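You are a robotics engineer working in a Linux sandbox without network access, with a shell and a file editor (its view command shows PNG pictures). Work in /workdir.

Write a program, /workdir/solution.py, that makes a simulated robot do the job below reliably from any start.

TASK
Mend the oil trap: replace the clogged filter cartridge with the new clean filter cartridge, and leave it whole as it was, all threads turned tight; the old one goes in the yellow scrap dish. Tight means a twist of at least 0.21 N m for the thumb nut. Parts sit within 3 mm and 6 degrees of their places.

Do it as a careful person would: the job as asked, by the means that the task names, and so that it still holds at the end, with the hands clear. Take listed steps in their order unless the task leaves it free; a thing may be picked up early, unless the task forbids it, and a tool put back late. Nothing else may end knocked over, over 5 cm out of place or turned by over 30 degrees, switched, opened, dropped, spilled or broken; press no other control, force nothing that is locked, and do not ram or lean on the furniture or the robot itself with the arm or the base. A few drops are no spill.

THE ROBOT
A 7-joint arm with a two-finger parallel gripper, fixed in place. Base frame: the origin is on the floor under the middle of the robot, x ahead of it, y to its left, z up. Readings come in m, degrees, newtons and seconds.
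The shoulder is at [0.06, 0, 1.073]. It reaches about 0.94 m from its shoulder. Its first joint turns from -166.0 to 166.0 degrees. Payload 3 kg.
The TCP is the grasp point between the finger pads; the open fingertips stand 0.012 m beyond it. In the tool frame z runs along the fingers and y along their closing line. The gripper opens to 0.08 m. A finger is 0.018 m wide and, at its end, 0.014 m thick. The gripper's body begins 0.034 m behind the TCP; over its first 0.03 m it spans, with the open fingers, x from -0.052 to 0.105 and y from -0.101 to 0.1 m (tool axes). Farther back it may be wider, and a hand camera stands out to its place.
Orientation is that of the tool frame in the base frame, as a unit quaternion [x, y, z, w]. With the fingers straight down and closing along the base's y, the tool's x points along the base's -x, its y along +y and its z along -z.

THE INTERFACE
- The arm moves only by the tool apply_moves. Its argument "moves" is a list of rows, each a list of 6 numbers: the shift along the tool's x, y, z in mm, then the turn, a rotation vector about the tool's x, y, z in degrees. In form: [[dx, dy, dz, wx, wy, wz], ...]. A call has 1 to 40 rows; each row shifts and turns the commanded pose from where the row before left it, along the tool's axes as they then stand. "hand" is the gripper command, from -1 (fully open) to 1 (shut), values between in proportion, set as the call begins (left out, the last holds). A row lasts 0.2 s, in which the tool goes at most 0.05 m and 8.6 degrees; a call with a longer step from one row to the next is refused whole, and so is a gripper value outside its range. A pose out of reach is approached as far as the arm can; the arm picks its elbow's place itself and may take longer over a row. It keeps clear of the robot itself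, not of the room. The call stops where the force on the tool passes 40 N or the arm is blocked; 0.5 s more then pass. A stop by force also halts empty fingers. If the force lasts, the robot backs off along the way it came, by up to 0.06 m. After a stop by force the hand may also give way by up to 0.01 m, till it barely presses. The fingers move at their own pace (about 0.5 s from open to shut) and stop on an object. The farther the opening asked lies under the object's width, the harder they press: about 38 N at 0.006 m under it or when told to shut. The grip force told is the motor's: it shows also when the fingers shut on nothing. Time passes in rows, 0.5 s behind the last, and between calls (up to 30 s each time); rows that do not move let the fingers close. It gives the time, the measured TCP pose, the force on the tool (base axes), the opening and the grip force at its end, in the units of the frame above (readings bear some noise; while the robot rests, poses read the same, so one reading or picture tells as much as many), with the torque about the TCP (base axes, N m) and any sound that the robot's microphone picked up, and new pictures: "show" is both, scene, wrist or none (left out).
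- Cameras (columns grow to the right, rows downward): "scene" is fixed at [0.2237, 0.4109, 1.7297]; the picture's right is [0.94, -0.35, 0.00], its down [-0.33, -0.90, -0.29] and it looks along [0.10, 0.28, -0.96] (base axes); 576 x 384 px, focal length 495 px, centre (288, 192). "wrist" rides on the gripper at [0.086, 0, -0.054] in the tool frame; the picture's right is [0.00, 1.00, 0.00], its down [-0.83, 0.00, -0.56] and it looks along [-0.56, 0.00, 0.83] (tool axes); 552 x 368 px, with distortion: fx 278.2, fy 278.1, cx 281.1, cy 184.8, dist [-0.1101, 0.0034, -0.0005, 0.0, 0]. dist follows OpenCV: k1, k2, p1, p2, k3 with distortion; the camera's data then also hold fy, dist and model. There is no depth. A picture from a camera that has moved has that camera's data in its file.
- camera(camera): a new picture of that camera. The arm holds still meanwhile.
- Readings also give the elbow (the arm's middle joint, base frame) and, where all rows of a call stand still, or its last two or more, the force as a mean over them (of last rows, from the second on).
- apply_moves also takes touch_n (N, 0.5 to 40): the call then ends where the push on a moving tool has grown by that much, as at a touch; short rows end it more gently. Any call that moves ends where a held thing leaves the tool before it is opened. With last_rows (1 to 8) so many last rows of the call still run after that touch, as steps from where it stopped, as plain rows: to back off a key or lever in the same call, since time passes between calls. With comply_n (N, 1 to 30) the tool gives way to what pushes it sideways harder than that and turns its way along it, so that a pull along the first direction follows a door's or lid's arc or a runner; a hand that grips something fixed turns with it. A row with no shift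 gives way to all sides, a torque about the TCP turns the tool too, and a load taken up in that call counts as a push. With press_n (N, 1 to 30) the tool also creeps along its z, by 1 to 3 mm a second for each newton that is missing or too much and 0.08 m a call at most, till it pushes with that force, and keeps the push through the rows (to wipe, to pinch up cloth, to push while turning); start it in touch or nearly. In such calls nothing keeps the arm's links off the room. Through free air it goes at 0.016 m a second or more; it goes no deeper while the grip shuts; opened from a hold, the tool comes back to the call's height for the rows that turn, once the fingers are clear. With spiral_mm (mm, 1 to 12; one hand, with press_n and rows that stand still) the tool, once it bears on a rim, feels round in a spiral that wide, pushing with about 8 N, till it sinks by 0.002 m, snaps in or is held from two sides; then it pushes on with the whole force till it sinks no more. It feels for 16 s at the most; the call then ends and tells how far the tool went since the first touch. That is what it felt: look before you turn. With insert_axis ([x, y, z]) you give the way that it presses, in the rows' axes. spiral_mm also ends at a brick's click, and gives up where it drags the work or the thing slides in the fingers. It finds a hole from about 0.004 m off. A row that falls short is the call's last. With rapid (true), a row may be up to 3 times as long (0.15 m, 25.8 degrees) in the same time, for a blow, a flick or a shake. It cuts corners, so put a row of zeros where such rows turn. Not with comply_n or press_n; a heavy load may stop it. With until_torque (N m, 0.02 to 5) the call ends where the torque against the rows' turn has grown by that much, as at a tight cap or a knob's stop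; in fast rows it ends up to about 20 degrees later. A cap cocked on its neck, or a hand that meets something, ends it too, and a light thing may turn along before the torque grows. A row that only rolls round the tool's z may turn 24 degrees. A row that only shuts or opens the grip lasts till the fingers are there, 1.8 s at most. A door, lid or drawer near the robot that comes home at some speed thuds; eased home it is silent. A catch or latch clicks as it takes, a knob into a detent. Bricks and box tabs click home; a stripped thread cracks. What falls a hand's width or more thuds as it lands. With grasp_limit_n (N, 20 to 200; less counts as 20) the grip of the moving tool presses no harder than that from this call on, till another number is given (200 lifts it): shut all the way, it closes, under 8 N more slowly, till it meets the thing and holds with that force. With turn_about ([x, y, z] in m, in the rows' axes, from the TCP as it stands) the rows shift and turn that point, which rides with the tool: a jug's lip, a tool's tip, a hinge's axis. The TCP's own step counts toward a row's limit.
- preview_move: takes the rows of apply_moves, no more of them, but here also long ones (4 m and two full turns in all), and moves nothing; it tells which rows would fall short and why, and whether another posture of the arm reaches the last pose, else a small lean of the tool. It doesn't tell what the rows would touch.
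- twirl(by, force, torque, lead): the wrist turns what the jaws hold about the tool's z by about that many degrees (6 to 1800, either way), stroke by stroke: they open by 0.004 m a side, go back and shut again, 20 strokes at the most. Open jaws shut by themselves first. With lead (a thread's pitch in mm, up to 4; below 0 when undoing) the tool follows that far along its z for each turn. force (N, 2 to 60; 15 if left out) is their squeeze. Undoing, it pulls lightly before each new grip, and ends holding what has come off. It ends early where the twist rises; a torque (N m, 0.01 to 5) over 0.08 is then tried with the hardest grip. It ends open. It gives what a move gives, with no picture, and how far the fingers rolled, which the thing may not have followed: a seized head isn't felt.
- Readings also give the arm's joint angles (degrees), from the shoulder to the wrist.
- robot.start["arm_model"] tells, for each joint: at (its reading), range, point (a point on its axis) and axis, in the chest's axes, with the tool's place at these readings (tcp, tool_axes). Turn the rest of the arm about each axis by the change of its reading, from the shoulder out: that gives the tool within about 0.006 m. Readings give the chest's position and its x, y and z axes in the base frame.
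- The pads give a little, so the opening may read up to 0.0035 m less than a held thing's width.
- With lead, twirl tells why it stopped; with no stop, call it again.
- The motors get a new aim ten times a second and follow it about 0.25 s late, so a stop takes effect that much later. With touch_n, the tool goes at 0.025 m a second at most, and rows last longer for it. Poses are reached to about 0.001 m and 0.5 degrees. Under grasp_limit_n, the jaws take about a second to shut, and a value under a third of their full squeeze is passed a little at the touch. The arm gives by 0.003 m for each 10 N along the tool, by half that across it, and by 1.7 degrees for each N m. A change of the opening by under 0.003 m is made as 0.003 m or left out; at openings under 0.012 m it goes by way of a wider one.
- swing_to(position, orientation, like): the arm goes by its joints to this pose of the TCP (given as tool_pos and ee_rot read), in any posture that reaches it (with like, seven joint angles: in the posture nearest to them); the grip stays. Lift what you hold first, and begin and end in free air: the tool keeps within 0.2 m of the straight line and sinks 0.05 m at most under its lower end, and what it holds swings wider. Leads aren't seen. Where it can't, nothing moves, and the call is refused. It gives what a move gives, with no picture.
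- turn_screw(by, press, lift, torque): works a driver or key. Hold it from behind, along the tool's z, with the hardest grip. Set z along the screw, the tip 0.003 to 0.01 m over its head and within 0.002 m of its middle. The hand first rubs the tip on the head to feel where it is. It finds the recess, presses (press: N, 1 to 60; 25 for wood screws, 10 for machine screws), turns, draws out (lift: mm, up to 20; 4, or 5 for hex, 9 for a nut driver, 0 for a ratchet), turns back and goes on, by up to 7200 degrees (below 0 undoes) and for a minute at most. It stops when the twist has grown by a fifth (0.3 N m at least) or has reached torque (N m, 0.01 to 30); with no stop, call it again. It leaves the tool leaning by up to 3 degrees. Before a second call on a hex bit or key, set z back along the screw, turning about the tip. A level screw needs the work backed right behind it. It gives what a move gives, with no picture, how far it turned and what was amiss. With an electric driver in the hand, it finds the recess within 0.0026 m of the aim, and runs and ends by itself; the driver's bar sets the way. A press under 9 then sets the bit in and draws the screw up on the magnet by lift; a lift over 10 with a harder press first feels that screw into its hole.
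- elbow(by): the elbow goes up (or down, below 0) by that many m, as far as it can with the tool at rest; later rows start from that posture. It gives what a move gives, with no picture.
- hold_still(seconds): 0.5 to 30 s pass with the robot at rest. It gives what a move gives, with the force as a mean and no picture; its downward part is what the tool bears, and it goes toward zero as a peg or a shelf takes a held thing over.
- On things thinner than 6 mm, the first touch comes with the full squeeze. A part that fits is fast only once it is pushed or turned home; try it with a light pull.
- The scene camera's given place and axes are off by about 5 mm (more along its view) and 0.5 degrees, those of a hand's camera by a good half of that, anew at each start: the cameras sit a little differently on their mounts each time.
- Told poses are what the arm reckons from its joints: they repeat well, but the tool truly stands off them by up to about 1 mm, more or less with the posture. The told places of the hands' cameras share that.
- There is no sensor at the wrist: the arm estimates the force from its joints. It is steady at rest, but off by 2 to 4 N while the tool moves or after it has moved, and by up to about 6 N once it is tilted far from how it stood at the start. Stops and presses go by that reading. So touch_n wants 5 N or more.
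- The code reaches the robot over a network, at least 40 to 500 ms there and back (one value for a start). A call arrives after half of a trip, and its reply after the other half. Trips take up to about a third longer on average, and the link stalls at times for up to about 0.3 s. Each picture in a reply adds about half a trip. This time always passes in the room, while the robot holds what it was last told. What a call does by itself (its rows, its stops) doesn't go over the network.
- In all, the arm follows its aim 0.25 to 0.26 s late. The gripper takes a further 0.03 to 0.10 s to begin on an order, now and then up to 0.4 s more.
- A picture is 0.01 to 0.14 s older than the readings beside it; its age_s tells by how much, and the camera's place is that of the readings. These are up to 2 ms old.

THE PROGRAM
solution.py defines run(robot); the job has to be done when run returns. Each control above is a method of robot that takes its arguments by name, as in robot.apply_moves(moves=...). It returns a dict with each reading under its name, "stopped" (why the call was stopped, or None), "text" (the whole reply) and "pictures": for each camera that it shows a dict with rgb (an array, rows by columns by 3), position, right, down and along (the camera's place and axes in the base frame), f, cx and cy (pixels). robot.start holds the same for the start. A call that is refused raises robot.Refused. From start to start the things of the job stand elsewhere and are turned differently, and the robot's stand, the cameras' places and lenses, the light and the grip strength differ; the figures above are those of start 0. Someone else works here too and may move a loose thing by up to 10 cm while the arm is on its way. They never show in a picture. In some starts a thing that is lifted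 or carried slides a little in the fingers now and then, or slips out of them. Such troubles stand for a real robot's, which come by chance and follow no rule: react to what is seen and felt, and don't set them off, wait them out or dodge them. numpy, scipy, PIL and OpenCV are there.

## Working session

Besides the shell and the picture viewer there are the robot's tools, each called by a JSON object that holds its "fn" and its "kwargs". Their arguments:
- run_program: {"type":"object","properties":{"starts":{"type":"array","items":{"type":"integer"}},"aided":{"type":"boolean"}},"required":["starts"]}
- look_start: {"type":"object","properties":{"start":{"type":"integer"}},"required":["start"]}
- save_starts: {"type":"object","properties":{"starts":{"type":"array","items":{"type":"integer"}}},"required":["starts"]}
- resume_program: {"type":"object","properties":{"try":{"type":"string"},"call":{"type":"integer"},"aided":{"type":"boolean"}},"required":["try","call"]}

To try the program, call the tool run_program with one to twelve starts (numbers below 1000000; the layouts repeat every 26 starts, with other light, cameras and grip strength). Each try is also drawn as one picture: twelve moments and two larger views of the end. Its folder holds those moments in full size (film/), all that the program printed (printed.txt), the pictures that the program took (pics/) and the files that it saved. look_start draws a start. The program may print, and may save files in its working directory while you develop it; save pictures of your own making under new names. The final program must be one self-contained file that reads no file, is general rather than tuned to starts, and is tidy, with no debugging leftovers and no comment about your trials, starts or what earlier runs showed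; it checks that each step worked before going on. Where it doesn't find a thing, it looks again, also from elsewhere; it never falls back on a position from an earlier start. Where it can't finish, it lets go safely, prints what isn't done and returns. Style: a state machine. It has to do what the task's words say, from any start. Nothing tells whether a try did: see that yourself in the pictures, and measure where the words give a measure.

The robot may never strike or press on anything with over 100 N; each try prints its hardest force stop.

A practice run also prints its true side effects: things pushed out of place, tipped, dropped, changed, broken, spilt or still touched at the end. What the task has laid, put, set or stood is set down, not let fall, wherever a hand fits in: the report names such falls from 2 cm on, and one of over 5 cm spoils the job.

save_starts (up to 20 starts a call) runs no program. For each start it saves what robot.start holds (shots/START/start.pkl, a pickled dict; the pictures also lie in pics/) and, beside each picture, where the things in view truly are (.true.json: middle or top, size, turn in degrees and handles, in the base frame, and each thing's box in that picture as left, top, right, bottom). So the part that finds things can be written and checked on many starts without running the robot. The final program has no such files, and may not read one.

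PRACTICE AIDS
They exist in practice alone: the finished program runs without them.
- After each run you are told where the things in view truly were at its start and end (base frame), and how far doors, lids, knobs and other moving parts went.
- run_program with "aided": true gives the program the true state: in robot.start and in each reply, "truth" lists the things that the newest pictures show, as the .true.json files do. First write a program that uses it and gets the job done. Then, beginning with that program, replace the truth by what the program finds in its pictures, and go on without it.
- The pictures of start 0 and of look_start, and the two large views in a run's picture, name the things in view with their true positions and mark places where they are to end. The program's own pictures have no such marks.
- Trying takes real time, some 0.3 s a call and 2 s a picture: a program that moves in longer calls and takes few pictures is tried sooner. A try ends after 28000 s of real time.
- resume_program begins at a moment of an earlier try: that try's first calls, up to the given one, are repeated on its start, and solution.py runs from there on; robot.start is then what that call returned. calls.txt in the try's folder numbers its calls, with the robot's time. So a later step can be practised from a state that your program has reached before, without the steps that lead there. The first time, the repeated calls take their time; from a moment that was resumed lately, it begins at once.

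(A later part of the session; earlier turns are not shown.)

```bash
cd /workdir; cat src/d_find.py src/e_arm.py src/f_bench.py
```

```text
def spun(poses, degrees):
    """The poses, each turned about its own z by its angle."""
    turns = np.tile(np.eye(4), (len(poses), 1, 1))
    turns[:, :3, :3] = Rotation.from_rotvec(np.outer(degrees, UP), degrees=True).as_matrix()
    return poses @ turns


def grid(centre, reach, step):
    """Points on a level disc."""
    line = step * np.arange(-(reach // step), reach // step + 1)
    shifts = np.stack(np.meshgrid(line, line, 0), -1).reshape(-1, 3)
    return centre + shifts[length(shifts) <= reach]


def posed(points, attitudes):
    """Poses at each of the points in each of the attitudes."""
    poses = np.tile(np.eye(4), (len(points), len(attitudes), 1, 1))
    poses[:, :, :3, :3], poses[:, :, :3, 3] = attitudes, points[:, None]
    return poses.reshape(-1, 4, 4)


def yawed(angles, axes=np.eye(3)):
    return [turn("z", angle) @ axes for angle in angles]


def likeliest(view, shape, poses, count=5, spacing=0.005, outlined=True):
    """Those of the poses at which the picture looks most like the shape, no two of them close together."""
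    seen = inverse(view.pose) @ poses
    shown = view.covers(view.pixels(carry_all(seen, shape.middle[None])[:, 0]), 0)
    poses, seen = poses[shown], seen[shown]
    if not len(poses):
        return []
    eyes = -np.einsum("nji,nj->ni", seen[:, :3, :3], seen[:, :3, 3])
    eye = np.median(eyes, 0)
    if shape.round:
        seen = spun(seen, bearing(eyes.T))
        eye = np.array([np.median(length(eyes[:, :2])), 0, eye[2]])
    score = np.ones(len(poses))
    if shape.paint:
        pixels = view.pixels(carry_all(seen, shape.spots))
        score = view.sample(pixels, view.painted(shape.paint)).sum(1) \
            / np.maximum(view.covers(pixels, 0).sum(1), 0.8 * len(shape.spots))
    if outlined:
        kept = np.argsort(-score)[:max(1, np.sum(score > 0.6 * score.max()))]
        points, ways = (part[::max(1, len(part) // 70)] for part in shape.edges(eye))
        poses, score = poses[kept], score[kept] * np.concatenate([
            view.likeness(carry_all(some, points), carry_all(some, ways) - some[:, None, :3, 3])
            for some in np.array_split(seen[kept], len(kept) // 5000 + 1)])
    found = []
    while len(found) < count and score.max() > 0:
        found.append(poses[score.argmax()])
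        score[length(poses[:, :3, 3] - found[-1][:3, 3]) < spacing] = 0
    return found


def settle(view, shape, pose, spread, axes=np.eye(3), blockers=(), reaches=(5, 3, 2)):
    """Support and pose of a shape's best fit near a pose; it may shift along and turn about the axes by spread."""
    pivot = frame(carry(pose, shape.middle), axes)
    into, rest = inverse(view.pose), inverse(pivot) @ pose
    sighting = Sighting(view, shape, lambda x: into @ pivot @ nudge(x) @ rest,
                        [(other, into @ place) for other, place in blockers])
    x = fit([sighting], np.maximum(spread, 1e-7), reaches)
    return sighting.support(x), pivot @ nudge(x) @ rest


# ------------------------------------------------------------------- the arm

SHOULDER = np.array([0.06, 0.0, 1.073])
DOWN = np.diag([-1.0, 1.0, -1.0])
STILL = [0.0] * 6
ROW_UNITS = np.array([1000, 1000, 1000, 1, 1, 1])
FULL_OPENING = 0.08
ROLL_RANGE = (-90, 180)  # headings that the last joint can hold, counted from the arm's own bearing


class Trouble(Exception):
    """A step did not work out."""


def tool_axes(heading, pitch=0.0):
    """The tool pointing down with its camera looking along a heading; pitch raises the camera."""
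    return turn("z", heading) @ DOWN @ turn("y", pitch)


def azimuth(point):
    return bearing(point - SHOULDER)


def radius(points):
    return length((points - SHOULDER)[..., :2])


def heading_of(tool):
    return bearing(tool[:3, 1]) - 90


def roll_of(tool):
    middle = np.mean(ROLL_RANGE)
    return middle + wrap(heading_of(tool) - azimuth(tool[:3, 3]) - middle)


def overreach(tool):
    """How far a pose of the tool lies beyond the stretched arm."""
    shoulder = carry(inverse(tool), SHOULDER)
    return np.hypot(shoulder[2] + 0.207, length(shoulder[:2]) - 0.088) - 0.712


def drawn_in(tool):
    """The pose itself, or the next one toward the robot that is in reach."""
    return frame(-max(0, overreach(tool)) * 1.1 * turn("z", azimuth(tool[:3, 3]))[:, 0]) @ tool


def in_reach(tool):
    return overreach(tool) <= 0 and ROLL_RANGE[0] <= roll_of(tool) <= ROLL_RANGE[1]


def row_between(pose, other):
    return (step_between(pose, other) * ROW_UNITS).tolist()


def rows_between(start, goal, step):
    """Rows along a straight line, turning the way round that the last joint allows."""
    begin, end = (azimuth(pose[:3, 3]) + roll_of(pose) for pose in (start, goal))
    end = begin + wrap(end - begin) if close_by(start, goal, np.inf, 20) else end
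    tilt = turn("z", -begin) @ start[:3, :3]
    swing = Rotation.from_matrix(tilt.T @ turn("z", -end) @ goal[:3, :3]).as_rotvec(degrees=True)
    shift = (goal - start)[:3, 3]
    count = int(max(length(shift) / step, (abs(end - begin) + length(swing)) / 8)) + 1
    poses = [frame(start[:3, 3] + share * shift, turn("z", begin + share * (end - begin)) @ tilt)
             @ nudge(np.r_[0, 0, 0, share * swing]) for share in np.arange(1, count) / count]
    poses = [start, *(map(drawn_in, poses) if step > 0.01 else poses), goal]
    return [row_between(*pair) for pair in zip(poses, poses[1:])]


class Arm:
    """The moves of the arm and the gripper; aim is the commanded pose and pose the measured one."""

    def __init__(self, robot):
        self.robot = robot
        self.note(robot.start)
        self.aim = self.pose

    def note(self, reading):
        self.reading = reading
        self.pose = frame(reading["tool_pos"], Rotation.from_quat(reading["ee_rot"]).as_matrix())
        self.width = reading["width"]
        last_joint = reading["joint angles"][-1]
        self.roll = wrap(roll_of(self.pose) + last_joint) - last_joint

    def send(self, rows, **options):
        """Runs the rows; tells whether none of them was stopped."""
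        for first in range(0, len(rows), 40):
            self.note(self.robot.apply_moves(moves=rows[first:first + 40], **options))
            if self.reading["stopped"] or "press_n" in options:
                self.aim = self.pose
                return not self.reading["stopped"]
        for row in rows:
            self.aim = self.aim @ nudge(row / ROW_UNITS)
        return True

    def rows_through(self, poses, step):
        """Rows from the aim through the poses, with a pause at each corner."""
        rows = []
        for start, goal in zip([self.aim, *poses], poses):
            rows += [STILL] * 2 * bool(rows) + rows_between(start, goal, step)
        return rows

    def trim(self):
        """The arm follows its aim with some play; in free air, half of the difference is taken for drift."""
        self.aim = blend(self.aim, self.pose, 0.5)

    def go(self, *poses, step=0.035):
        """Goes through free air."""
        free = self.send(self.rows_through(poses, step))
        if free and not close_by(self.pose, poses[-1], 0.0015, 1):
            self.aim = self.pose
            free = self.send(self.rows_through(poses[-1:], 0.01))
        if not free or not close_by(self.pose, poses[-1], 0.004, 3):
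            self.aim = self.pose
            raise Trouble(f"the arm did not get where it was sent ({self.reading['stopped'] or 'out of reach'})")
        self.trim()

    def feel(self, goal, force=7, slow=0.0):
        """Goes until something is touched, the last stretch slowly; tells whether it was."""
        for _ in range(3):
            shift = (self.aim - goal)[:3, 3]
            near = frame(shift * min(1.0, slow / max(length(shift), 1e-9))) @ goal
            if not self.send(rows_between(self.aim, near, 0.005) + rows_between(near, goal, 0.002), touch_n=force):
                return True
            if close_by(self.pose, goal, 0.006):
                self.trim()
                return False
            self.aim = self.pose
        return True

    def fingers(self, opening, squeeze=200, then=()):
        """Sets the opening, waits for the fingers, and then runs the rows."""
        return self.send([STILL, *then], hand=1 - 2 * opening / FULL_OPENING, grasp_limit_n=squeeze)

    def rolling(self, degrees, rise=0.0):
        """Rows that turn the tool about its own axis, anticlockwise from above, and raise it."""
        count = int(abs(degrees) / 24.001) + 1
        return [[0.0, 0.0, float(-rise * 1000 / count), 0.0, 0.0, float(-degrees / count)]] * count


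# ----------------------------------------------------------------- the bench

HAND_ROOM = 0.005  # the least room that a planned pose leaves round the hand
LYING = turn("y", 90)
STAND_UP_PITCH = -28.0


def thinned(places):
    """The first places, and ever fewer of the later ones."""
    return places[np.unique(np.geomspace(1, len(places) + 1, 150).astype(int))[:-1] - 1]


def nearest_first(places, here):
    turned = np.abs(wrap(bearing(places[:, :3, 0].T) - bearing(here[:3, 0])))
    return places[np.argsort(length((places - here)[:, :3, 3]) + 0.0007 * turned)]


class Thing:
    """A thing of the job. It rests on the bench, sits on the trap or is in the hand."""

    def __init__(self, name, shape, width=0.0, grip_height=0.0, seat=None, squeeze=200):
        self.name, self.shape, self.width, self.grip_height = name, shape, width, grip_height
        self.seat, self.squeeze = None if seat is None else frame(seat), squeeze
        self.holder, self.local = None, None
        self.fallen = False
        self.outlined = not shape.glass  # whether its edges tell where the trap is while it sits there
        self.opening = min(FULL_OPENING, width + (0.019 if shape.glass else 0.014))

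    @property
    def pose(self):
        """None as long as the thing has not been seen."""
        if self.holder is None:
            return self.local
        return None if self.holder.pose is None else self.holder.pose @ self.local

    @property
    def middle(self):
        return carry(self.pose, self.shape.middle)

    @property
    def lying(self):
        return lean(self.pose) > 45

    def put(self, pose, holder=None):
        self.holder, self.local = holder, pose if holder is None else inverse(holder.pose) @ pose

    @contextmanager
    def supposed_at(self, place):
        actual = self.holder, self.local
        self.put(place)
        yield
        self.holder, self.local = actual

    def is_part_of(self, thing):
        return thing is self or thing is self.holder


class Bench:
    """What is known of the things, and the choice of grips and places that this allows."""

    def __init__(self):
        self.board = Thing("board", BOARD)
        self.dish = Thing("scrap dish", DISH)
        self.trap = Thing("oil trap", BASE, 0.026, BAR_SEAT + 0.0135)
        self.clean = Thing("clean cartridge", CLEAN, 0.038, 0.041, UP * RECESS_FLOOR, 25)
        self.clogged = Thing("clogged cartridge", CLOGGED, 0.038, 0.041, UP * RECESS_FLOOR, 25)
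        self.bowl = Thing("bowl", BOWL, 0.058, 0.049, UP * RECESS_FLOOR, 25)
        self.bar = Thing("clamp bar", BAR, 0.026, 0.0135, UP * BAR_SEAT)
        self.nuts = [Thing(name, NUT, 0.028, 0.0145, (side * STUD_SPACING, 0, NUT_SEAT))
                     for name, side in (("first thumb nut", -1), ("second thumb nut", 1))]
        for part in (self.clogged, self.bowl, self.bar, *self.nuts):
            part.holder, part.local = self.trap, part.seat
        self.things = [self.dish, self.trap, self.clean, self.clogged, self.bowl, self.bar, *self.nuts]
        self.mat_views = []
        self.blocked = []  # shapes and poses at which setting a thing down has failed

    def others(self, thing):
        """The shapes and poses of all known things but this one and its parts."""
        return [(other.shape, other.pose) for other in self.things
                if not other.is_part_of(thing) and other.pose is not None]

    def whole(self, thing):
        """A thing's shape with the parts that sit on it."""
        shape = thing.shape
        for part in self.things:
            if part.holder is thing:
                shape = shape.with_part(part.shape, part.local, part.outlined)
        return shape

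    def obstacles(self, thing):
        """What a thing and the hand at it keep clear of, with the clogged cartridge's future place."""
        to_come = self.dish_places()[:1] if self.clogged.holder is self.trap and thing is not self.clogged else []
        return self.others(thing) + [(FIXTURES, self.board.pose)] + [(CLOGGED, place) for place in to_come]

    def inside(self, thing, points):
        """How far inside a thing's footprint the points lie."""
        return -thing.shape.solids[0].beside(carry(inverse(thing.pose), points))

    def floor(self, points, thing=None):
        """The height of what a thing would stand on at these points."""
        height = BOARD_TOP - BOARD_THICKNESS * (self.inside(self.board, points) < -0.008)
        if thing not in (None, self.dish, self.trap):
            for support, top in [(self.dish, DISH_FLOOR)] + [(self.trap, BLOCK_TOP)] * thing.fallen:
                if support.pose is not None:
                    height = np.where(self.inside(support, points) > 0, support.pose[2, 3] + top, height)
        return height

    def on_mat(self, points):
        """Whether a picture has shown the bare mat at these points."""
        return np.max([view.sample(view.project(points), view.painted(mint)) for view in self.mat_views], 0) > 0.5

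    def room(self, thing, tool):
        """The room round the open hand at a thing, counted up to 2 cm."""
        hand = hand_shape(thing.opening)
        skin = carry(tool, hand.skin)
        behind_tips = skin[hand.skin[:, 2] < -0.03]
        gaps = [gap(hand, tool, shape, pose) for shape, pose in [*self.obstacles(thing), (BOARD, self.board.pose)]
                if carry(pose, shape.skin)[:, 2].max() > skin[:, 2].min()
                and length((pose - tool)[:2, 3]) < shape.span + 0.16]
        return min(0.02, (behind_tips[:, 2] - self.floor(behind_tips)).min(), *gaps)

    def roomiest(self, thing, tools, roll=45):
        """Those poses of the tool that are in reach and leave room, the best first."""
        rated = [(self.room(thing, tool), tool) for tool in tools if in_reach(tool)]
        rated.sort(key=lambda pair: abs(roll_of(pair[1]) - roll) * 2e-5 - pair[0])
        return [tool for room, tool in rated if room >= HAND_ROOM]

    def grip(self, thing, heading, pitch, offset=0.0):
        """The tool's pose for gripping a thing, offset along its x; a lying one is taken nearer its top end."""
        if thing.lying:
            return frame(carry(thing.pose, thing.shape.middle + 0.008 * UP), tool_axes(heading, pitch))
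        height = thing.grip_height + 0.009 * abs(np.sin(np.radians(pitch)))
        return frame(carry(thing.pose, (offset, 0, 0)) + height * UP, tool_axes(heading, pitch))

    def grip_like(self, thing, tool, offset=0.0):
        """The grip nearest to this pose of the tool."""
        heading = heading_of(tool)
        if thing.lying or not thing.shape.round:
            heading += wrap(bearing(thing.pose[:3, 2 if thing.lying else 0]) - heading, 180)
        return self.grip(thing, heading, np.degrees(np.arcsin(tool[2, 0])), offset)

    def grips(self, thing, steepest=40, offset=0.0):
        """The grips that a thing allows where it is, the most upright first."""
        if thing.lying or not thing.shape.round:
            headings = bearing(thing.pose[:3, 2 if thing.lying else 0]) + np.array([0, 180])
        else:
            headings = azimuth(thing.middle) + np.arange(ROLL_RANGE[0] + 5, ROLL_RANGE[1], 10)
        for pitch in range(0, min(steepest, 10 if thing is self.trap else 40) + 1, 10):
            yield from self.roomiest(thing, [self.grip(thing, heading, way, offset)
                                             for heading in headings for way in {pitch, -pitch}])

    def standing_grips(self, thing):
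        """The grip, if there is one, from which a quarter turn of the hand stands a lying thing up."""
        return self.roomiest(thing, [self.grip(thing, bearing(-thing.pose[:3, 2]), STAND_UP_PITCH)])

    def handy(self, thing):
        """Whether a thing stands where the upright hand can take it."""
        return not thing.lying and next(self.grips(thing, 0), None) is not None

    def holds(self, thing, held, goal, roll=45):
        """The tool's poses that bring a thing, held so, to a goal; the best first."""
        spins = [0]
        if thing.shape.round and lean(goal) < 45:
            spins = roll - roll_of(goal @ inverse(held)) + np.arange(0, 360, 10)
        return self.roomiest(thing, [goal @ frame(axes=axes) @ inverse(held) for axes in yawed(spins)], roll)

    def hold_like(self, thing, goal, tool):
        """The hold nearest to this pose of the tool that brings a held thing to a goal."""
        if thing.shape.round and lean(goal) < 45:
            goal = goal @ upright(0, 0, 0, heading_of(tool) - heading_of(goal @ inverse(thing.local)))
        return goal @ inverse(thing.local)

    def places(self, thing, lying=False, taken=()):
        """Free, level places for a thing on the board or the mat, the roomiest first."""
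        shape = thing.shape
        points = grid(self.board.pose[:3, 3], 0.36, 0.01)
        points[:, 2] = self.floor(points)
        points = points[(radius(points) > 0.4) & (radius(points) < 0.78)]
        places = posed(points, yawed(range(0, 1 if shape.round and not lying else 360, 15), LYING if lying else np.eye(3)))
        if lying:
            places = frame(UP * shape.span) @ places @ frame(-shape.middle)
        outline = carry_all(places, shape.skin[::len(shape.skin) // 24])
        depth = self.inside(self.board, outline)
        surroundings = outline + 0.012 * (outline - outline.mean(1, keepdims=True)) / shape.span
        surroundings[..., 2] = BOARD_TOP - BOARD_THICKNESS
        on_mat = (depth.max(1) < -0.01) & self.on_mat(surroundings).all(1)
        room = np.where(on_mat, 0.025, np.minimum(0.05, 3 * depth.min(1)))
        places, outline, room = places[room > 0.02], outline[room > 0.02], room[room > 0.02]
        for other, pose in [*self.obstacles(thing), *self.blocked, *taken]:
            points = carry(inverse(pose), outline)
            for solid in other.solids:
                room = np.minimum(room, (solid.distance if lean(pose) > 45 else solid.beside)(points).min(1))
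        far = np.maximum(radius(places[:, :3, 3]) - 0.74, 0)
        order = np.argsort(0.01 * length((places - self.trap.pose)[:, :2, 3]) + 0.1 * far - room)
        return places[order[room[order] > 0.012]]

    def parking(self, thing, lying=False):
        """Places for a held thing that leave room for the parts still to come off, and for the clean cartridge."""
        taken = []
        for part in (self.bar, self.bowl):
            if part.holder is self.trap:
                taken += [(part.shape, place) for place in self.places(part, taken=taken)[:1]]
        waiting = self.clean.holder is None and self.clean.pose is not None and self.handy(self.clean)
        for places in (self.places(thing, lying, taken), self.places(thing, lying)):
            for place in thinned(places):
                tools = self.holds(thing, thing.local, place, roll_of(thing.holder.pose))
                if tools and self.room(thing, tools[0]) > 2 * HAND_ROOM:
                    with thing.supposed_at(place):
                        usable = (not lying or self.standing_grips(thing)) and (not waiting or self.handy(self.clean))
                    if usable:
                        yield place

    def dish_places(self):
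        """Places for a cartridge on the dish's floor, from its middle toward the robot."""
        inward = -turn("z", azimuth(self.dish.middle))[:, 0]
        feet = self.dish.pose[:3, 3] + DISH_FLOOR * UP + np.outer([0, 0.01, 0.02, 0.03], inward)
        return [frame(foot) for foot in feet if self.inside(self.dish, foot) > 0.032]

    def stud_reach(self, pose):
        return radius(carry(pose, [nut.seat[:3, 3] for nut in self.nuts])).max()

    def way_is_free(self, thing, place):
        """Whether a thing can go straight to a place, just above the board, without coming closer to anything."""
        path = [blend(thing.pose, place, share) for share in np.linspace(0, 1, 7)]
        for other in self.others(thing):
            gaps = [gap(thing.shape, pose, *other) for pose in path]
            if gaps[-1] < 0.003 or min(gaps) < min(0.008, gaps[0], gaps[-1]) - 0.001:
                return False
        return True

    def trap_place(self):
        """The nearest place for the trap at which both nuts are well in reach."""
        here, footprint = self.trap.pose, BASE.solids[0].rim(0, 0.02)[0]
        for place in nearest_first(posed(grid(here[:3, 3], 0.16, 0.01), yawed(range(-24, 25, 8), here[:3, :3])), here):
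            if self.stud_reach(place) < 0.78 and self.inside(self.board, carry(place, footprint)).min() > 0.003 \
                    and all(gap(BASE, place, *obstacle) > 0.02 for obstacle in self.obstacles(self.trap)) \
                    and self.way_is_free(self.trap, place):
                return place
        raise Trouble("there is no free place for the trap within reach")

    def way_out(self, bar):
        """A grip toward one end of the bar, and a place in the open to which it can be drawn with that."""
        grips = [grip for offset in (0.02, -0.02, 0.04, -0.04, 0.06, -0.06) for grip in self.grips(bar, offset=offset)]
        for place in thinned(nearest_first(self.places(bar), bar.pose)):
            with bar.supposed_at(place):
                handy = self.handy(bar)
            if handy and self.way_is_free(bar, place):
                for grip in grips:
                    path = [blend(bar.pose, place, share) @ inverse(bar.pose) @ grip for share in np.linspace(0, 1, 6)]
                    if all(self.roomiest(bar, [tool]) for tool in path) and abs(roll_of(path[-1]) - roll_of(grip)) < 90:
                        return grip, place
        raise Trouble(f"the hand cannot get at the {bar.name}")
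```

```bash
cd /workdir; cat src/g_eyes.py src/h_hand.py
```

```text
# ------------------------------------------------------------------ the eyes

SURROUNDINGS = Solid(0, 0, (0.39, 0.21), at=(0, -0.025))  # where things are looked for, in the board's frame
SEARCH_STEP = 2.5  # px between the poses that a search tries
WIDE_STEP = 0.004  # the least distance between them in a wide search
SURE, FOUND = 0.85, 0.6  # shares of a shape's crisp support: no need to look further; enough to go by


class Eyes:
    """Finds the things in the cameras' pictures and notes their poses."""

    def __init__(self, robot, arm, bench):
        self.robot, self.arm, self.bench = robot, arm, bench
        self.corrections = {"scene": np.eye(4), "wrist": np.eye(4)}
        self.depth_doubt = 0.006  # of the hand's camera, until it is calibrated

    def view(self, camera="wrist"):
        view = View(self.robot.camera(camera=camera)["pictures"][camera])
        view.pose = view.pose @ self.corrections[camera]
        return view

    def blockers(self, thing):
        """What may stand between a camera and a thing: the fingers and the other things."""
        return [(Shape(finger_solids(self.arm.width)), self.arm.pose), *self.bench.others(thing)]

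    def best(self, view, thing, poses, spread, axes=np.eye(3), wary=False):
        """Support, as a share of a crisp one, and pose of the best fit that begins at one of the poses."""
        fits, shape = [(0.0, None)], self.bench.whole(thing)
        for pose in poses:
            yaws = not shape.round or lean(pose) > 45
            support, pose = settle(view, shape, pose, np.multiply(spread, (1, 1, 1, 1, 1, yaws)), axes,
                                   self.blockers(thing))
            if wary and thing.shape in (CLEAN, CLOGGED):
                support *= view.stands_out(shape, inverse(view.pose) @ pose[None])[0] ** 2
            fits.append((support, pose))
        support, pose = max(fits, key=lambda pair: pair[0])
        return support / shape.crisp, pose

    def find_board(self, view):
        ray = view.pose[:3, 2]
        centre = view.pose[:3, 3] + ray * (BOARD_TOP - view.pose[2, 3]) / ray[2]
        rough = likeliest(view, BOARD, posed(grid(centre, 0.6, 0.02), yawed(range(0, 180, 6))), 5, 0.07, False)
        poses = [pose for near in rough for pose in likeliest(
            view, BOARD, posed(grid(near[:3, 3], 0.04, 0.004), yawed(range(-10, 11), near[:3, :3])), 1)]
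        support, pose = self.best(view, self.bench.board, poses, (0.01, 0.01, 0, 0, 0, 3))
        if support >= FOUND:
            self.bench.board.put(pose if pose[:3, 1] @ (pose[:3, 3] - SHOULDER) > 0 else pose @ upright(0, 0, 0, 180))
            self.bench.mat_views.append(view)
        return support >= FOUND

    def stances(self, view, thing, centre, step, swing):
        """For each way in which a thing can rest: its attitudes, and how high its middle then is."""
        shape = thing.shape
        if not shape.round:
            turns = np.arange(-swing, swing, np.degrees(step / shape.span))
            return [(yawed(turns, np.eye(3) if thing.pose is None else turn("z", bearing(thing.pose[:3, 0]))),
                     shape.middle[2])]
        stances = [([np.eye(3)], shape.middle[2])]
        if shape in (CLEAN, CLOGGED):
            turns = bearing(view.pose[:3, 3] - centre) + np.arange(-90, 90, np.degrees(step / shape.middle[2]))
            stances.append((yawed(turns, LYING), shape.span))
        return stances

    def search(self, view, thing, centre, reach, swing=90):
        """Support and pose of the best match for a thing at rest within reach of a point."""
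        bench, shape, wide = self.bench, self.bench.whole(thing), reach > 0.05
        fine = SEARCH_STEP * length(view.pose[:3, 3] - centre) / view.focal[0]
        step = max(fine, WIDE_STEP * wide)
        points = grid(centre, reach, step)
        points[:, 2] = bench.floor(points, thing)
        points = points[SURROUNDINGS.beside(carry(inverse(bench.board.pose), points)) < 0]
        others = [other for other in bench.things if other.pose is not None and other is not bench.dish
                  and other.holder is not self.arm and not other.is_part_of(thing)]
        for other in others * (thing is not bench.trap):
            middles, eye = (carry(inverse(other.pose), point) for point in (points + shape.middle, view.pose[:3, 3]))
            points = points[(other.shape.distance(middles) > 0.005) & ~(other.shape.hides(middles, eye) & wide)]
        doubt = self.depth_doubt * (fine < 0.003)
        points = np.vstack([points + UP * height for height in {-doubt * (not wide), 0, doubt * (not wide)}])
        coarse = view.shrunk(fine / step)
        poses = [pose for attitudes, height in self.stances(view, thing, centre, step, swing)
                 for pose in likeliest(coarse, shape, posed(points + UP * height, attitudes) @ frame(-shape.middle),
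                                       *((12, shape.span / 4) if wide else (4,)))
                 if all(gap(shape, pose, other.shape, other.pose) > -0.004 for other in others)]
        return self.best(view, thing, poses, (0.005, 0.005, doubt, 0, 0, 5), wary=wide)

    def spot(self, view, thing, centre=None, reach=0.13, least=FOUND):
        """Looks for a thing where it was and, unless it is plainly there, round about; gives the support, or 0."""
        fits = [(0.0, None)]
        if thing.pose is not None:
            starts = [frame(shift) @ thing.pose for shift in grid(0, 0.003 * thing.shape.glass, 0.002)]
            fits.append(self.best(view, thing, starts, (0.003, 0.003, self.depth_doubt, 0, 0, 2)))
            if fits[-1][0] < SURE or self.depth_doubt:
                fits.append(self.search(view, thing, thing.middle, 0.02, 8))
        if max(support for support, _ in fits) < (FOUND if thing.shape.glass else SURE):
            fits.append(self.search(view, thing, thing.middle if centre is None else centre, reach))
        support, pose = max(fits, key=lambda pair: pair[0])
        if support < least:
            return 0.0
        thing.put(self.same_way(thing, pose))
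        return support

    def same_way(self, thing, pose):
        """Of a lying cartridge's two like ends, the top is the one it was, or the one it fell outward with."""
        if lean(pose) < 45:
            return pose
        known = thing.pose is not None and thing.lying
        top = thing.pose[:3, 2] if known else pose[:3, 3] - self.bench.board.pose[:3, 3]
        return pose if pose[:3, 2] @ top > 0 else pose @ frame(2 * thing.shape.middle, turn("x", 180))

    def see_held(self, view, thing):
        """Notes how a thing sits in the fingers, where it may have slid or swung."""
        tool, spread = self.arm.pose, (0.0015, 0.0005, 0.0015, 0.3, 1.0, 0.3)
        if thing.shape.glass:
            return True
        support, pose = self.best(view, thing, [thing.pose], spread, tool[:3, :3])
        shifts = np.array(list(product(np.arange(-0.012, 0.0121, 0.001), [0], np.arange(-0.006, 0.018, 0.001))))
        slid = tool @ posed(shifts, [turn("y", angle) for angle in range(-40, 41, 2)]) @ thing.local
        slid_support, slid_pose = self.best(view, thing, likeliest(view, thing.shape, slid, 3), spread, tool[:3, :3])
        if slid_support > support + 0.08:
            support, pose = slid_support, slid_pose
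        if support >= FOUND:
            thing.put(pose, self.arm)
        return support >= FOUND

    def see_seated(self, view, part):
        """Whether a part shows where it is thought to sit on the trap."""
        support, pose = self.best(view, part, [part.pose], (0.001, 0.001, 0.001, 0, 0, 1))
        return support >= FOUND and close_by(pose, part.pose, 0.003)

    def gauge(self, looks, nut):
        """Where a nut is on its stud, from views on different sides of it; None if it does not show."""
        def placed(view):
            return lambda x: inverse(view.pose) @ frame(x) @ nut.pose

        sightings = [Sighting(view, NUT, placed(view), [(shape, inverse(view.pose) @ pose) for shape, pose in blockers])
                     for view, blockers in looks]
        fits = []
        for start in 0.0025 * np.vstack([np.zeros(3), np.eye(3), -np.eye(3)]):
            shift = fit(sightings, [0.003] * 3, (6, 4, 2, 2), start)
            fits.append((np.mean([sighting.support(shift) for sighting in sightings]), shift))
        support, shift = max(fits, key=lambda pair: pair[0])
        return frame(shift) @ nut.pose if support >= FOUND * NUT.crisp else None

    def calibrate(self, looks):
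        """Finds how the hand's camera really sits, from views of the trap and where each of them puts it."""
        trap = self.bench.trap
        slopes = np.vstack([np.hstack([-view.pose[:3, :3], np.eye(3)[:, :2]]) for view, _ in looks])
        rough = np.linalg.lstsq(slopes, np.concatenate([pose[:3, 3] - UP * BOARD_TOP for _, pose in looks]), None)[0]
        start = upright(*rough[3:], BOARD_TOP, bearing(trap.pose[:3, 0]))

        def block(x):
            return start @ upright(x[6], x[7], 0, x[8])

        def placed(view):
            return lambda x: inverse(view.pose @ nudge(x[:6])) @ block(x)

        sightings = [Sighting(view, self.bench.whole(trap), placed(view)) for view, _ in looks]
        x = fit(sightings, [0.005] * 3 + [0.3] * 3 + [0.003, 0.003, 2], (8, 6, 4, 3, 2, 2), np.r_[rough[:3], [0] * 6])
        if min(sighting.support(x) for sighting in sightings) < FOUND * BASE.crisp:
            return False
        self.corrections["wrist"], self.depth_doubt = nudge(x[:6]), 0.0
        trap.put(block(x))
        for view, _ in looks:
            view.pose = view.pose @ nudge(x[:6])
            self.bench.mat_views.append(view)
        return True

    def align_scene(self, shift):
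        """Moves the scene camera, and what it has found, by its error."""
        view = self.bench.mat_views[0]
        self.corrections["scene"] = frame(view.pose[:3, :3].T @ shift)
        view.pose = frame(shift) @ view.pose
        for thing in (self.bench.board, self.bench.dish, self.bench.clean):
            if thing.pose is not None:
                thing.put(frame(shift) @ thing.pose)


# -------------------------------------------------------------- the handling

CLEAR_HEIGHT = BOARD_TOP + 0.14  # what travels above this passes over everything on the board
LOOKOUT_HEIGHT = BOARD_TOP + 0.27
GUARD_FORCE, TOUCH_FORCE, RUBBING_FORCE = 11, 7, 10
SPIRAL_RADIUS = 0.004
WIDTH_TOLERANCE = 0.005
HOME_TOLERANCE = 0.0025


class Handling:
    """Picks things up, sets them down and seats them; it looks before each of these and checks after it."""

    def __init__(self, robot):
        self.arm, self.bench = Arm(robot), Bench()
        self.eyes = Eyes(robot, self.arm, self.bench)

    @property
    def held(self):
        return next((thing for thing in self.bench.things if thing.holder is self.arm), None)

    def grasps(self, thing):
        return abs(self.arm.width - thing.width) < WIDTH_TOLERANCE

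    def hover(self, tool, height=CLEAR_HEIGHT):
        """The pose, raised where needed so that the hand and what it holds are above a height."""
        lowest = underside(hand_shape(FULL_OPENING), tool)
        if self.held:
            lowest = min(lowest, underside(self.held.shape, tool @ self.held.local))
        return raised(tool, max(0.0, height - lowest))

    def travel(self, goal):
        """Goes straight up until all is clear, and then to a pose that is just as clear."""
        clear = self.hover(self.arm.aim)
        self.arm.go(*[clear] * (not close_by(clear, self.arm.aim)), goal)
        if self.held and not self.grasps(self.held):
            raise Trouble(f"the {self.held.name} has slipped out of the fingers")

    def descend(self, goal):
        """Moves over a pose, and comes straight down to it with care."""
        self.arm.go(raised(goal, self.arm.aim[2, 3] - goal[2, 3]))
        if self.arm.feel(goal, GUARD_FORCE):
            raise Trouble("something is in the way of the hand")

    def lookout(self, point, roll):
        """A high pose of the tool from which the hand's camera sees all round a point."""
        axes = tool_axes(azimuth(point) + roll)
        return drawn_in(self.hover(frame(point + 0.09 * axes[:, 0], axes), LOOKOUT_HEIGHT))

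    def seek(self, thing):
        """Looks for a thing from above, first where it was and then all over the board and round it."""
        tiles = carry(self.bench.board.pose, [(x, y, 0) for x in (0, 0.25, -0.25) for y in (-0.11, 0.08)])
        views = [(point, 0) for point in tiles]
        if thing.pose is not None:
            views = [(thing.middle, roll) for roll in (0, 110, -80)] + views
        best = FOUND
        for point, roll in views:
            self.travel(self.lookout(point, roll))
            best = self.eyes.spot(self.eyes.view(), thing, point, 0.15, best) or best
            if best >= SURE:
                break
        if best == FOUND:
            raise Trouble(f"the {thing.name} is not to be found")

    def reach_round(self, thing, grips):
        """Brings the open fingers round a thing, with the first of the grips; follows it if it has been moved."""
        sighted = thing.holder or thing
        self.arm.fingers(thing.opening)
        for _ in range(4):
            grip = next(iter(grips()), None)
            if grip is None:
                raise Trouble(f"the hand cannot get at the {thing.name}")
            offset = carry(inverse(thing.pose), grip[:3, 3])[0] * (not thing.shape.round)
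            self.travel(drawn_in(self.hover(grip)))
            if not self.eyes.spot(self.eyes.view(), sighted):
                self.seek(sighted)
            elif close_by(self.bench.grip_like(thing, grip, offset), grip):
                grip = self.bench.grip_like(thing, grip, offset)
                self.descend(grip)
                if thing.holder or thing is self.bench.trap or thing.shape.glass or self.eyes.spot(
                        self.eyes.view(), thing) and close_by(self.bench.grip_like(thing, grip, offset), grip, 0.005):
                    return
        raise Trouble(f"the {thing.name} does not stay where it is seen")

    def clasp(self, thing):
        """Shuts the fingers on a thing, which that brings between their middles."""
        self.arm.fingers(0, thing.squeeze)
        if not self.grasps(thing):
            self.arm.fingers(thing.opening)
            raise Trouble(f"the fingers have missed the {thing.name}")
        thing.put(thing.pose, self.arm)
        thing.local[1, 3] -= carry(thing.local, thing.shape.middle)[1]
        thing.fallen = False

    def pick(self, thing, grips=None):
        """Takes a thing up, unless it is in the hand already; a part is drawn off the trap with care."""
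        if self.held is thing:
            return
        mounted = thing.holder is self.bench.trap
        self.reach_round(thing, grips or (lambda: self.bench.grips(thing)))
        self.clasp(thing)
        if mounted and self.arm.feel(raised(self.arm.aim, 0.03), GUARD_FORCE + 2):
            raise Trouble(f"the {thing.name} does not come off")

    def line_up(self, thing, goals, target=None):
        """Carries a held thing over the first of the goals that it can be brought to, and sees it and the target
        in one picture. Gives the goal and the tool's pose for it."""
        for _ in range(4):
            ways = ((goal, tool) for goal in goals()
                    for tool in self.bench.holds(thing, thing.local, goal, roll_of(self.arm.pose))[:1])
            goal, tool = next(ways, (None, None))
            if goal is None:
                raise Trouble(f"the {thing.name} cannot be brought to its place as it is held")
            self.travel(drawn_in(self.hover(tool)))
            goal = self.aim_anew(thing, goal, target)
            if goal is None:
                self.seek(target)
            elif close_by(self.bench.hold_like(thing, goal, tool), tool):
                return goal, self.bench.hold_like(thing, goal, tool)
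        raise Trouble(f"the {thing.name} cannot be lined up with its place")

    def aim_anew(self, thing, goal, target):
        """Sees how a thing is held, and gives the goal as the target now stands; None if that does not show."""
        view = self.eyes.view()
        self.eyes.see_held(view, thing)
        if target is None:
            return goal
        local = inverse(target.pose) @ goal
        return target.pose @ local if self.eyes.spot(view, target) else None

    def lower(self, thing, goal, tool):
        """Lowers a held thing until it touches; gives how far above the goal that is."""
        self.arm.go(raised(tool, self.arm.aim[2, 3] - tool[2, 3]))
        if not self.arm.feel(raised(tool, -0.008), TOUCH_FORCE, slow=0.016):
            raise Trouble(f"nothing bears the {thing.name}")
        return (thing.pose - goal)[2, 3]

    def let_go(self, thing, pose, holder=None):
        """Opens the fingers, rises, and sees that the thing has stayed behind."""
        in_hand = thing.local
        self.arm.fingers(thing.opening)
        thing.put(pose, holder)
        self.travel(self.hover(self.arm.aim))
        view = self.eyes.view()
        if holder is None and self.eyes.spot(view, thing) \
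                or holder and self.eyes.spot(view, holder) and self.eyes.see_seated(view, thing):
            return
        self.arm.fingers(0, thing.squeeze)
        if self.grasps(thing):
            thing.holder, thing.local = self.arm, in_hand
            raise Trouble(f"the {thing.name} has stuck to a finger")
        self.arm.fingers(thing.opening)
        self.seek(holder or thing)

    def set_down(self, thing, goals, target=None):
        goal, tool = self.line_up(thing, goals, target)
        if self.lower(thing, goal, tool) > 2 * HOME_TOLERANCE:
            self.bench.blocked.append((thing.shape, goal))
            raise Trouble(f"something is in the way of the {thing.name}")
        self.let_go(thing, goal)

    def park(self, thing, lying=False):
        self.set_down(thing, lambda: self.bench.parking(thing, lying))

    def carry_low(self, thing, place, grips):
        """Carries a thing straight to a place, just above the board."""
        arm = self.arm
        self.pick(thing, grips)
        tool = place @ inverse(thing.pose) @ arm.pose
        arm.send(arm.rows_through([raised(arm.aim, 0.013), raised(tool, 0.013)], 0.008))
        if not self.grasps(thing):
            raise Trouble(f"the {thing.name} has slipped out of the fingers")
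        arm.send(rows_between(arm.aim, raised(arm.aim, -0.013), 0.002))
        self.let_go(thing, upright(*thing.pose[:2, 3], place[2, 3], bearing(thing.pose[:3, 0])))

    def shift(self, thing):
        """Moves a thing to a better place; a lying one is stood up there if the grip allows it."""
        bench = self.bench
        if thing is bench.bar and thing.holder is None and next(bench.grips(thing), None) is None:
            grip, place = bench.way_out(thing)
            local = inverse(thing.pose) @ grip
            return self.carry_low(thing, place, lambda: bench.roomiest(thing, [thing.pose @ local]))
        self.pick(thing, lambda: thing.lying and bench.standing_grips(thing) or bench.grips(thing))
        self.park(thing, lying=thing.shape.round and next(bench.parking(thing), None) is None)

    def fetch(self, thing, goals):
        """Takes a thing with a grip that can bring it to one of the goals, if need be by way of free places."""
        def serves(held):
            return any(self.bench.holds(thing, held, goal) for goal in goals())

        def grips():
            return (grip for grip in self.bench.grips(thing) if serves(inverse(grip) @ thing.pose))

        for _ in range(3):
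            if serves(thing.local) if self.held is thing else next(grips(), None) is not None:
                break
            self.shift(thing)
        self.pick(thing, grips)

    def trace(self, thing):
        """Finds a thing that has slipped out of the fingers: back on the trap, or lying about."""
        trap, last = self.bench.trap, thing.pose
        thing.put(upright(*thing.middle[:2], BOARD_TOP, bearing(last[:3, 0])))
        thing.fallen = thing is not trap
        self.arm.fingers(thing.opening)
        self.travel(self.hover(self.arm.aim))
        if thing.seat is not None and length((trap.pose @ thing.seat - last)[:2, 3]) < 0.03:
            fallen = thing.pose
            thing.put(raised(trap.pose @ thing.seat, THREAD_LENGTH * (thing.shape is NUT)), trap)
            view = self.eyes.view()
            if self.eyes.spot(view, trap) and self.eyes.see_seated(view, thing):
                return
            thing.put(fallen)
        self.seek(thing)

    def put_down_here(self, thing):
        """Lowers what the hand holds until something bears it, and lets go of it there."""
        self.arm.feel(raised(self.arm.aim, BOARD_TOP - 0.02 - underside(thing.shape, thing.pose)), TOUCH_FORCE, 0.03)
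        thing.put(thing.pose)
        self.arm.fingers(thing.opening)

    def rub_home(self, part, goal):
        """Presses a part that has met a rim, and rubs it round in a widening spiral until it sinks home."""
        start, angles = self.arm.aim, np.arange(0, 1441, 36)
        path = [frame(SPIRAL_RADIUS * angle / angles[-1] * turn("z", angle)[:, 0]) @ start for angle in angles]
        rows = [row_between(*pair) for pair in zip(path, path[1:])]
        for first in range(0, len(rows), 4):
            self.arm.send(rows[first:first + 4], press_n=RUBBING_FORCE, insert_axis=(-start[2, :3]).tolist())
            if (part.pose - goal)[2, 3] < HOME_TOLERANCE:
                self.arm.send([STILL] * 2, press_n=RUBBING_FORCE / 2, insert_axis=(-start[2, :3]).tolist())
                return
        raise Trouble(f"the {part.name} does not go home")

    def seat(self, part, entry, rest=0.0, push=0):
        """Puts a part on the trap. Above its seat, it first meets the trap at entry and comes to lie at rest."""
        trap = self.bench.trap

        def goals():
            return [raised(trap.pose @ part.seat, rest)]

        if part.holder is trap:
            return
        self.fetch(part, goals)
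        goal, tool = self.line_up(part, goals, trap)
        self.descend(raised(tool, entry - rest + 0.01))
        goal = self.aim_anew(part, goal, trap)
        if goal is None or not close_by(self.bench.hold_like(part, goal, tool), tool):
            raise Trouble(f"the {part.name} is no longer over its seat")
        if self.lower(part, goal, self.bench.hold_like(part, goal, tool)) > HOME_TOLERANCE:
            self.rub_home(part, goal)
        if push:
            self.arm.feel(raised(self.arm.aim, -0.012), push - TOUCH_FORCE, slow=0.012)
        self.let_go(part, goal, trap)
```

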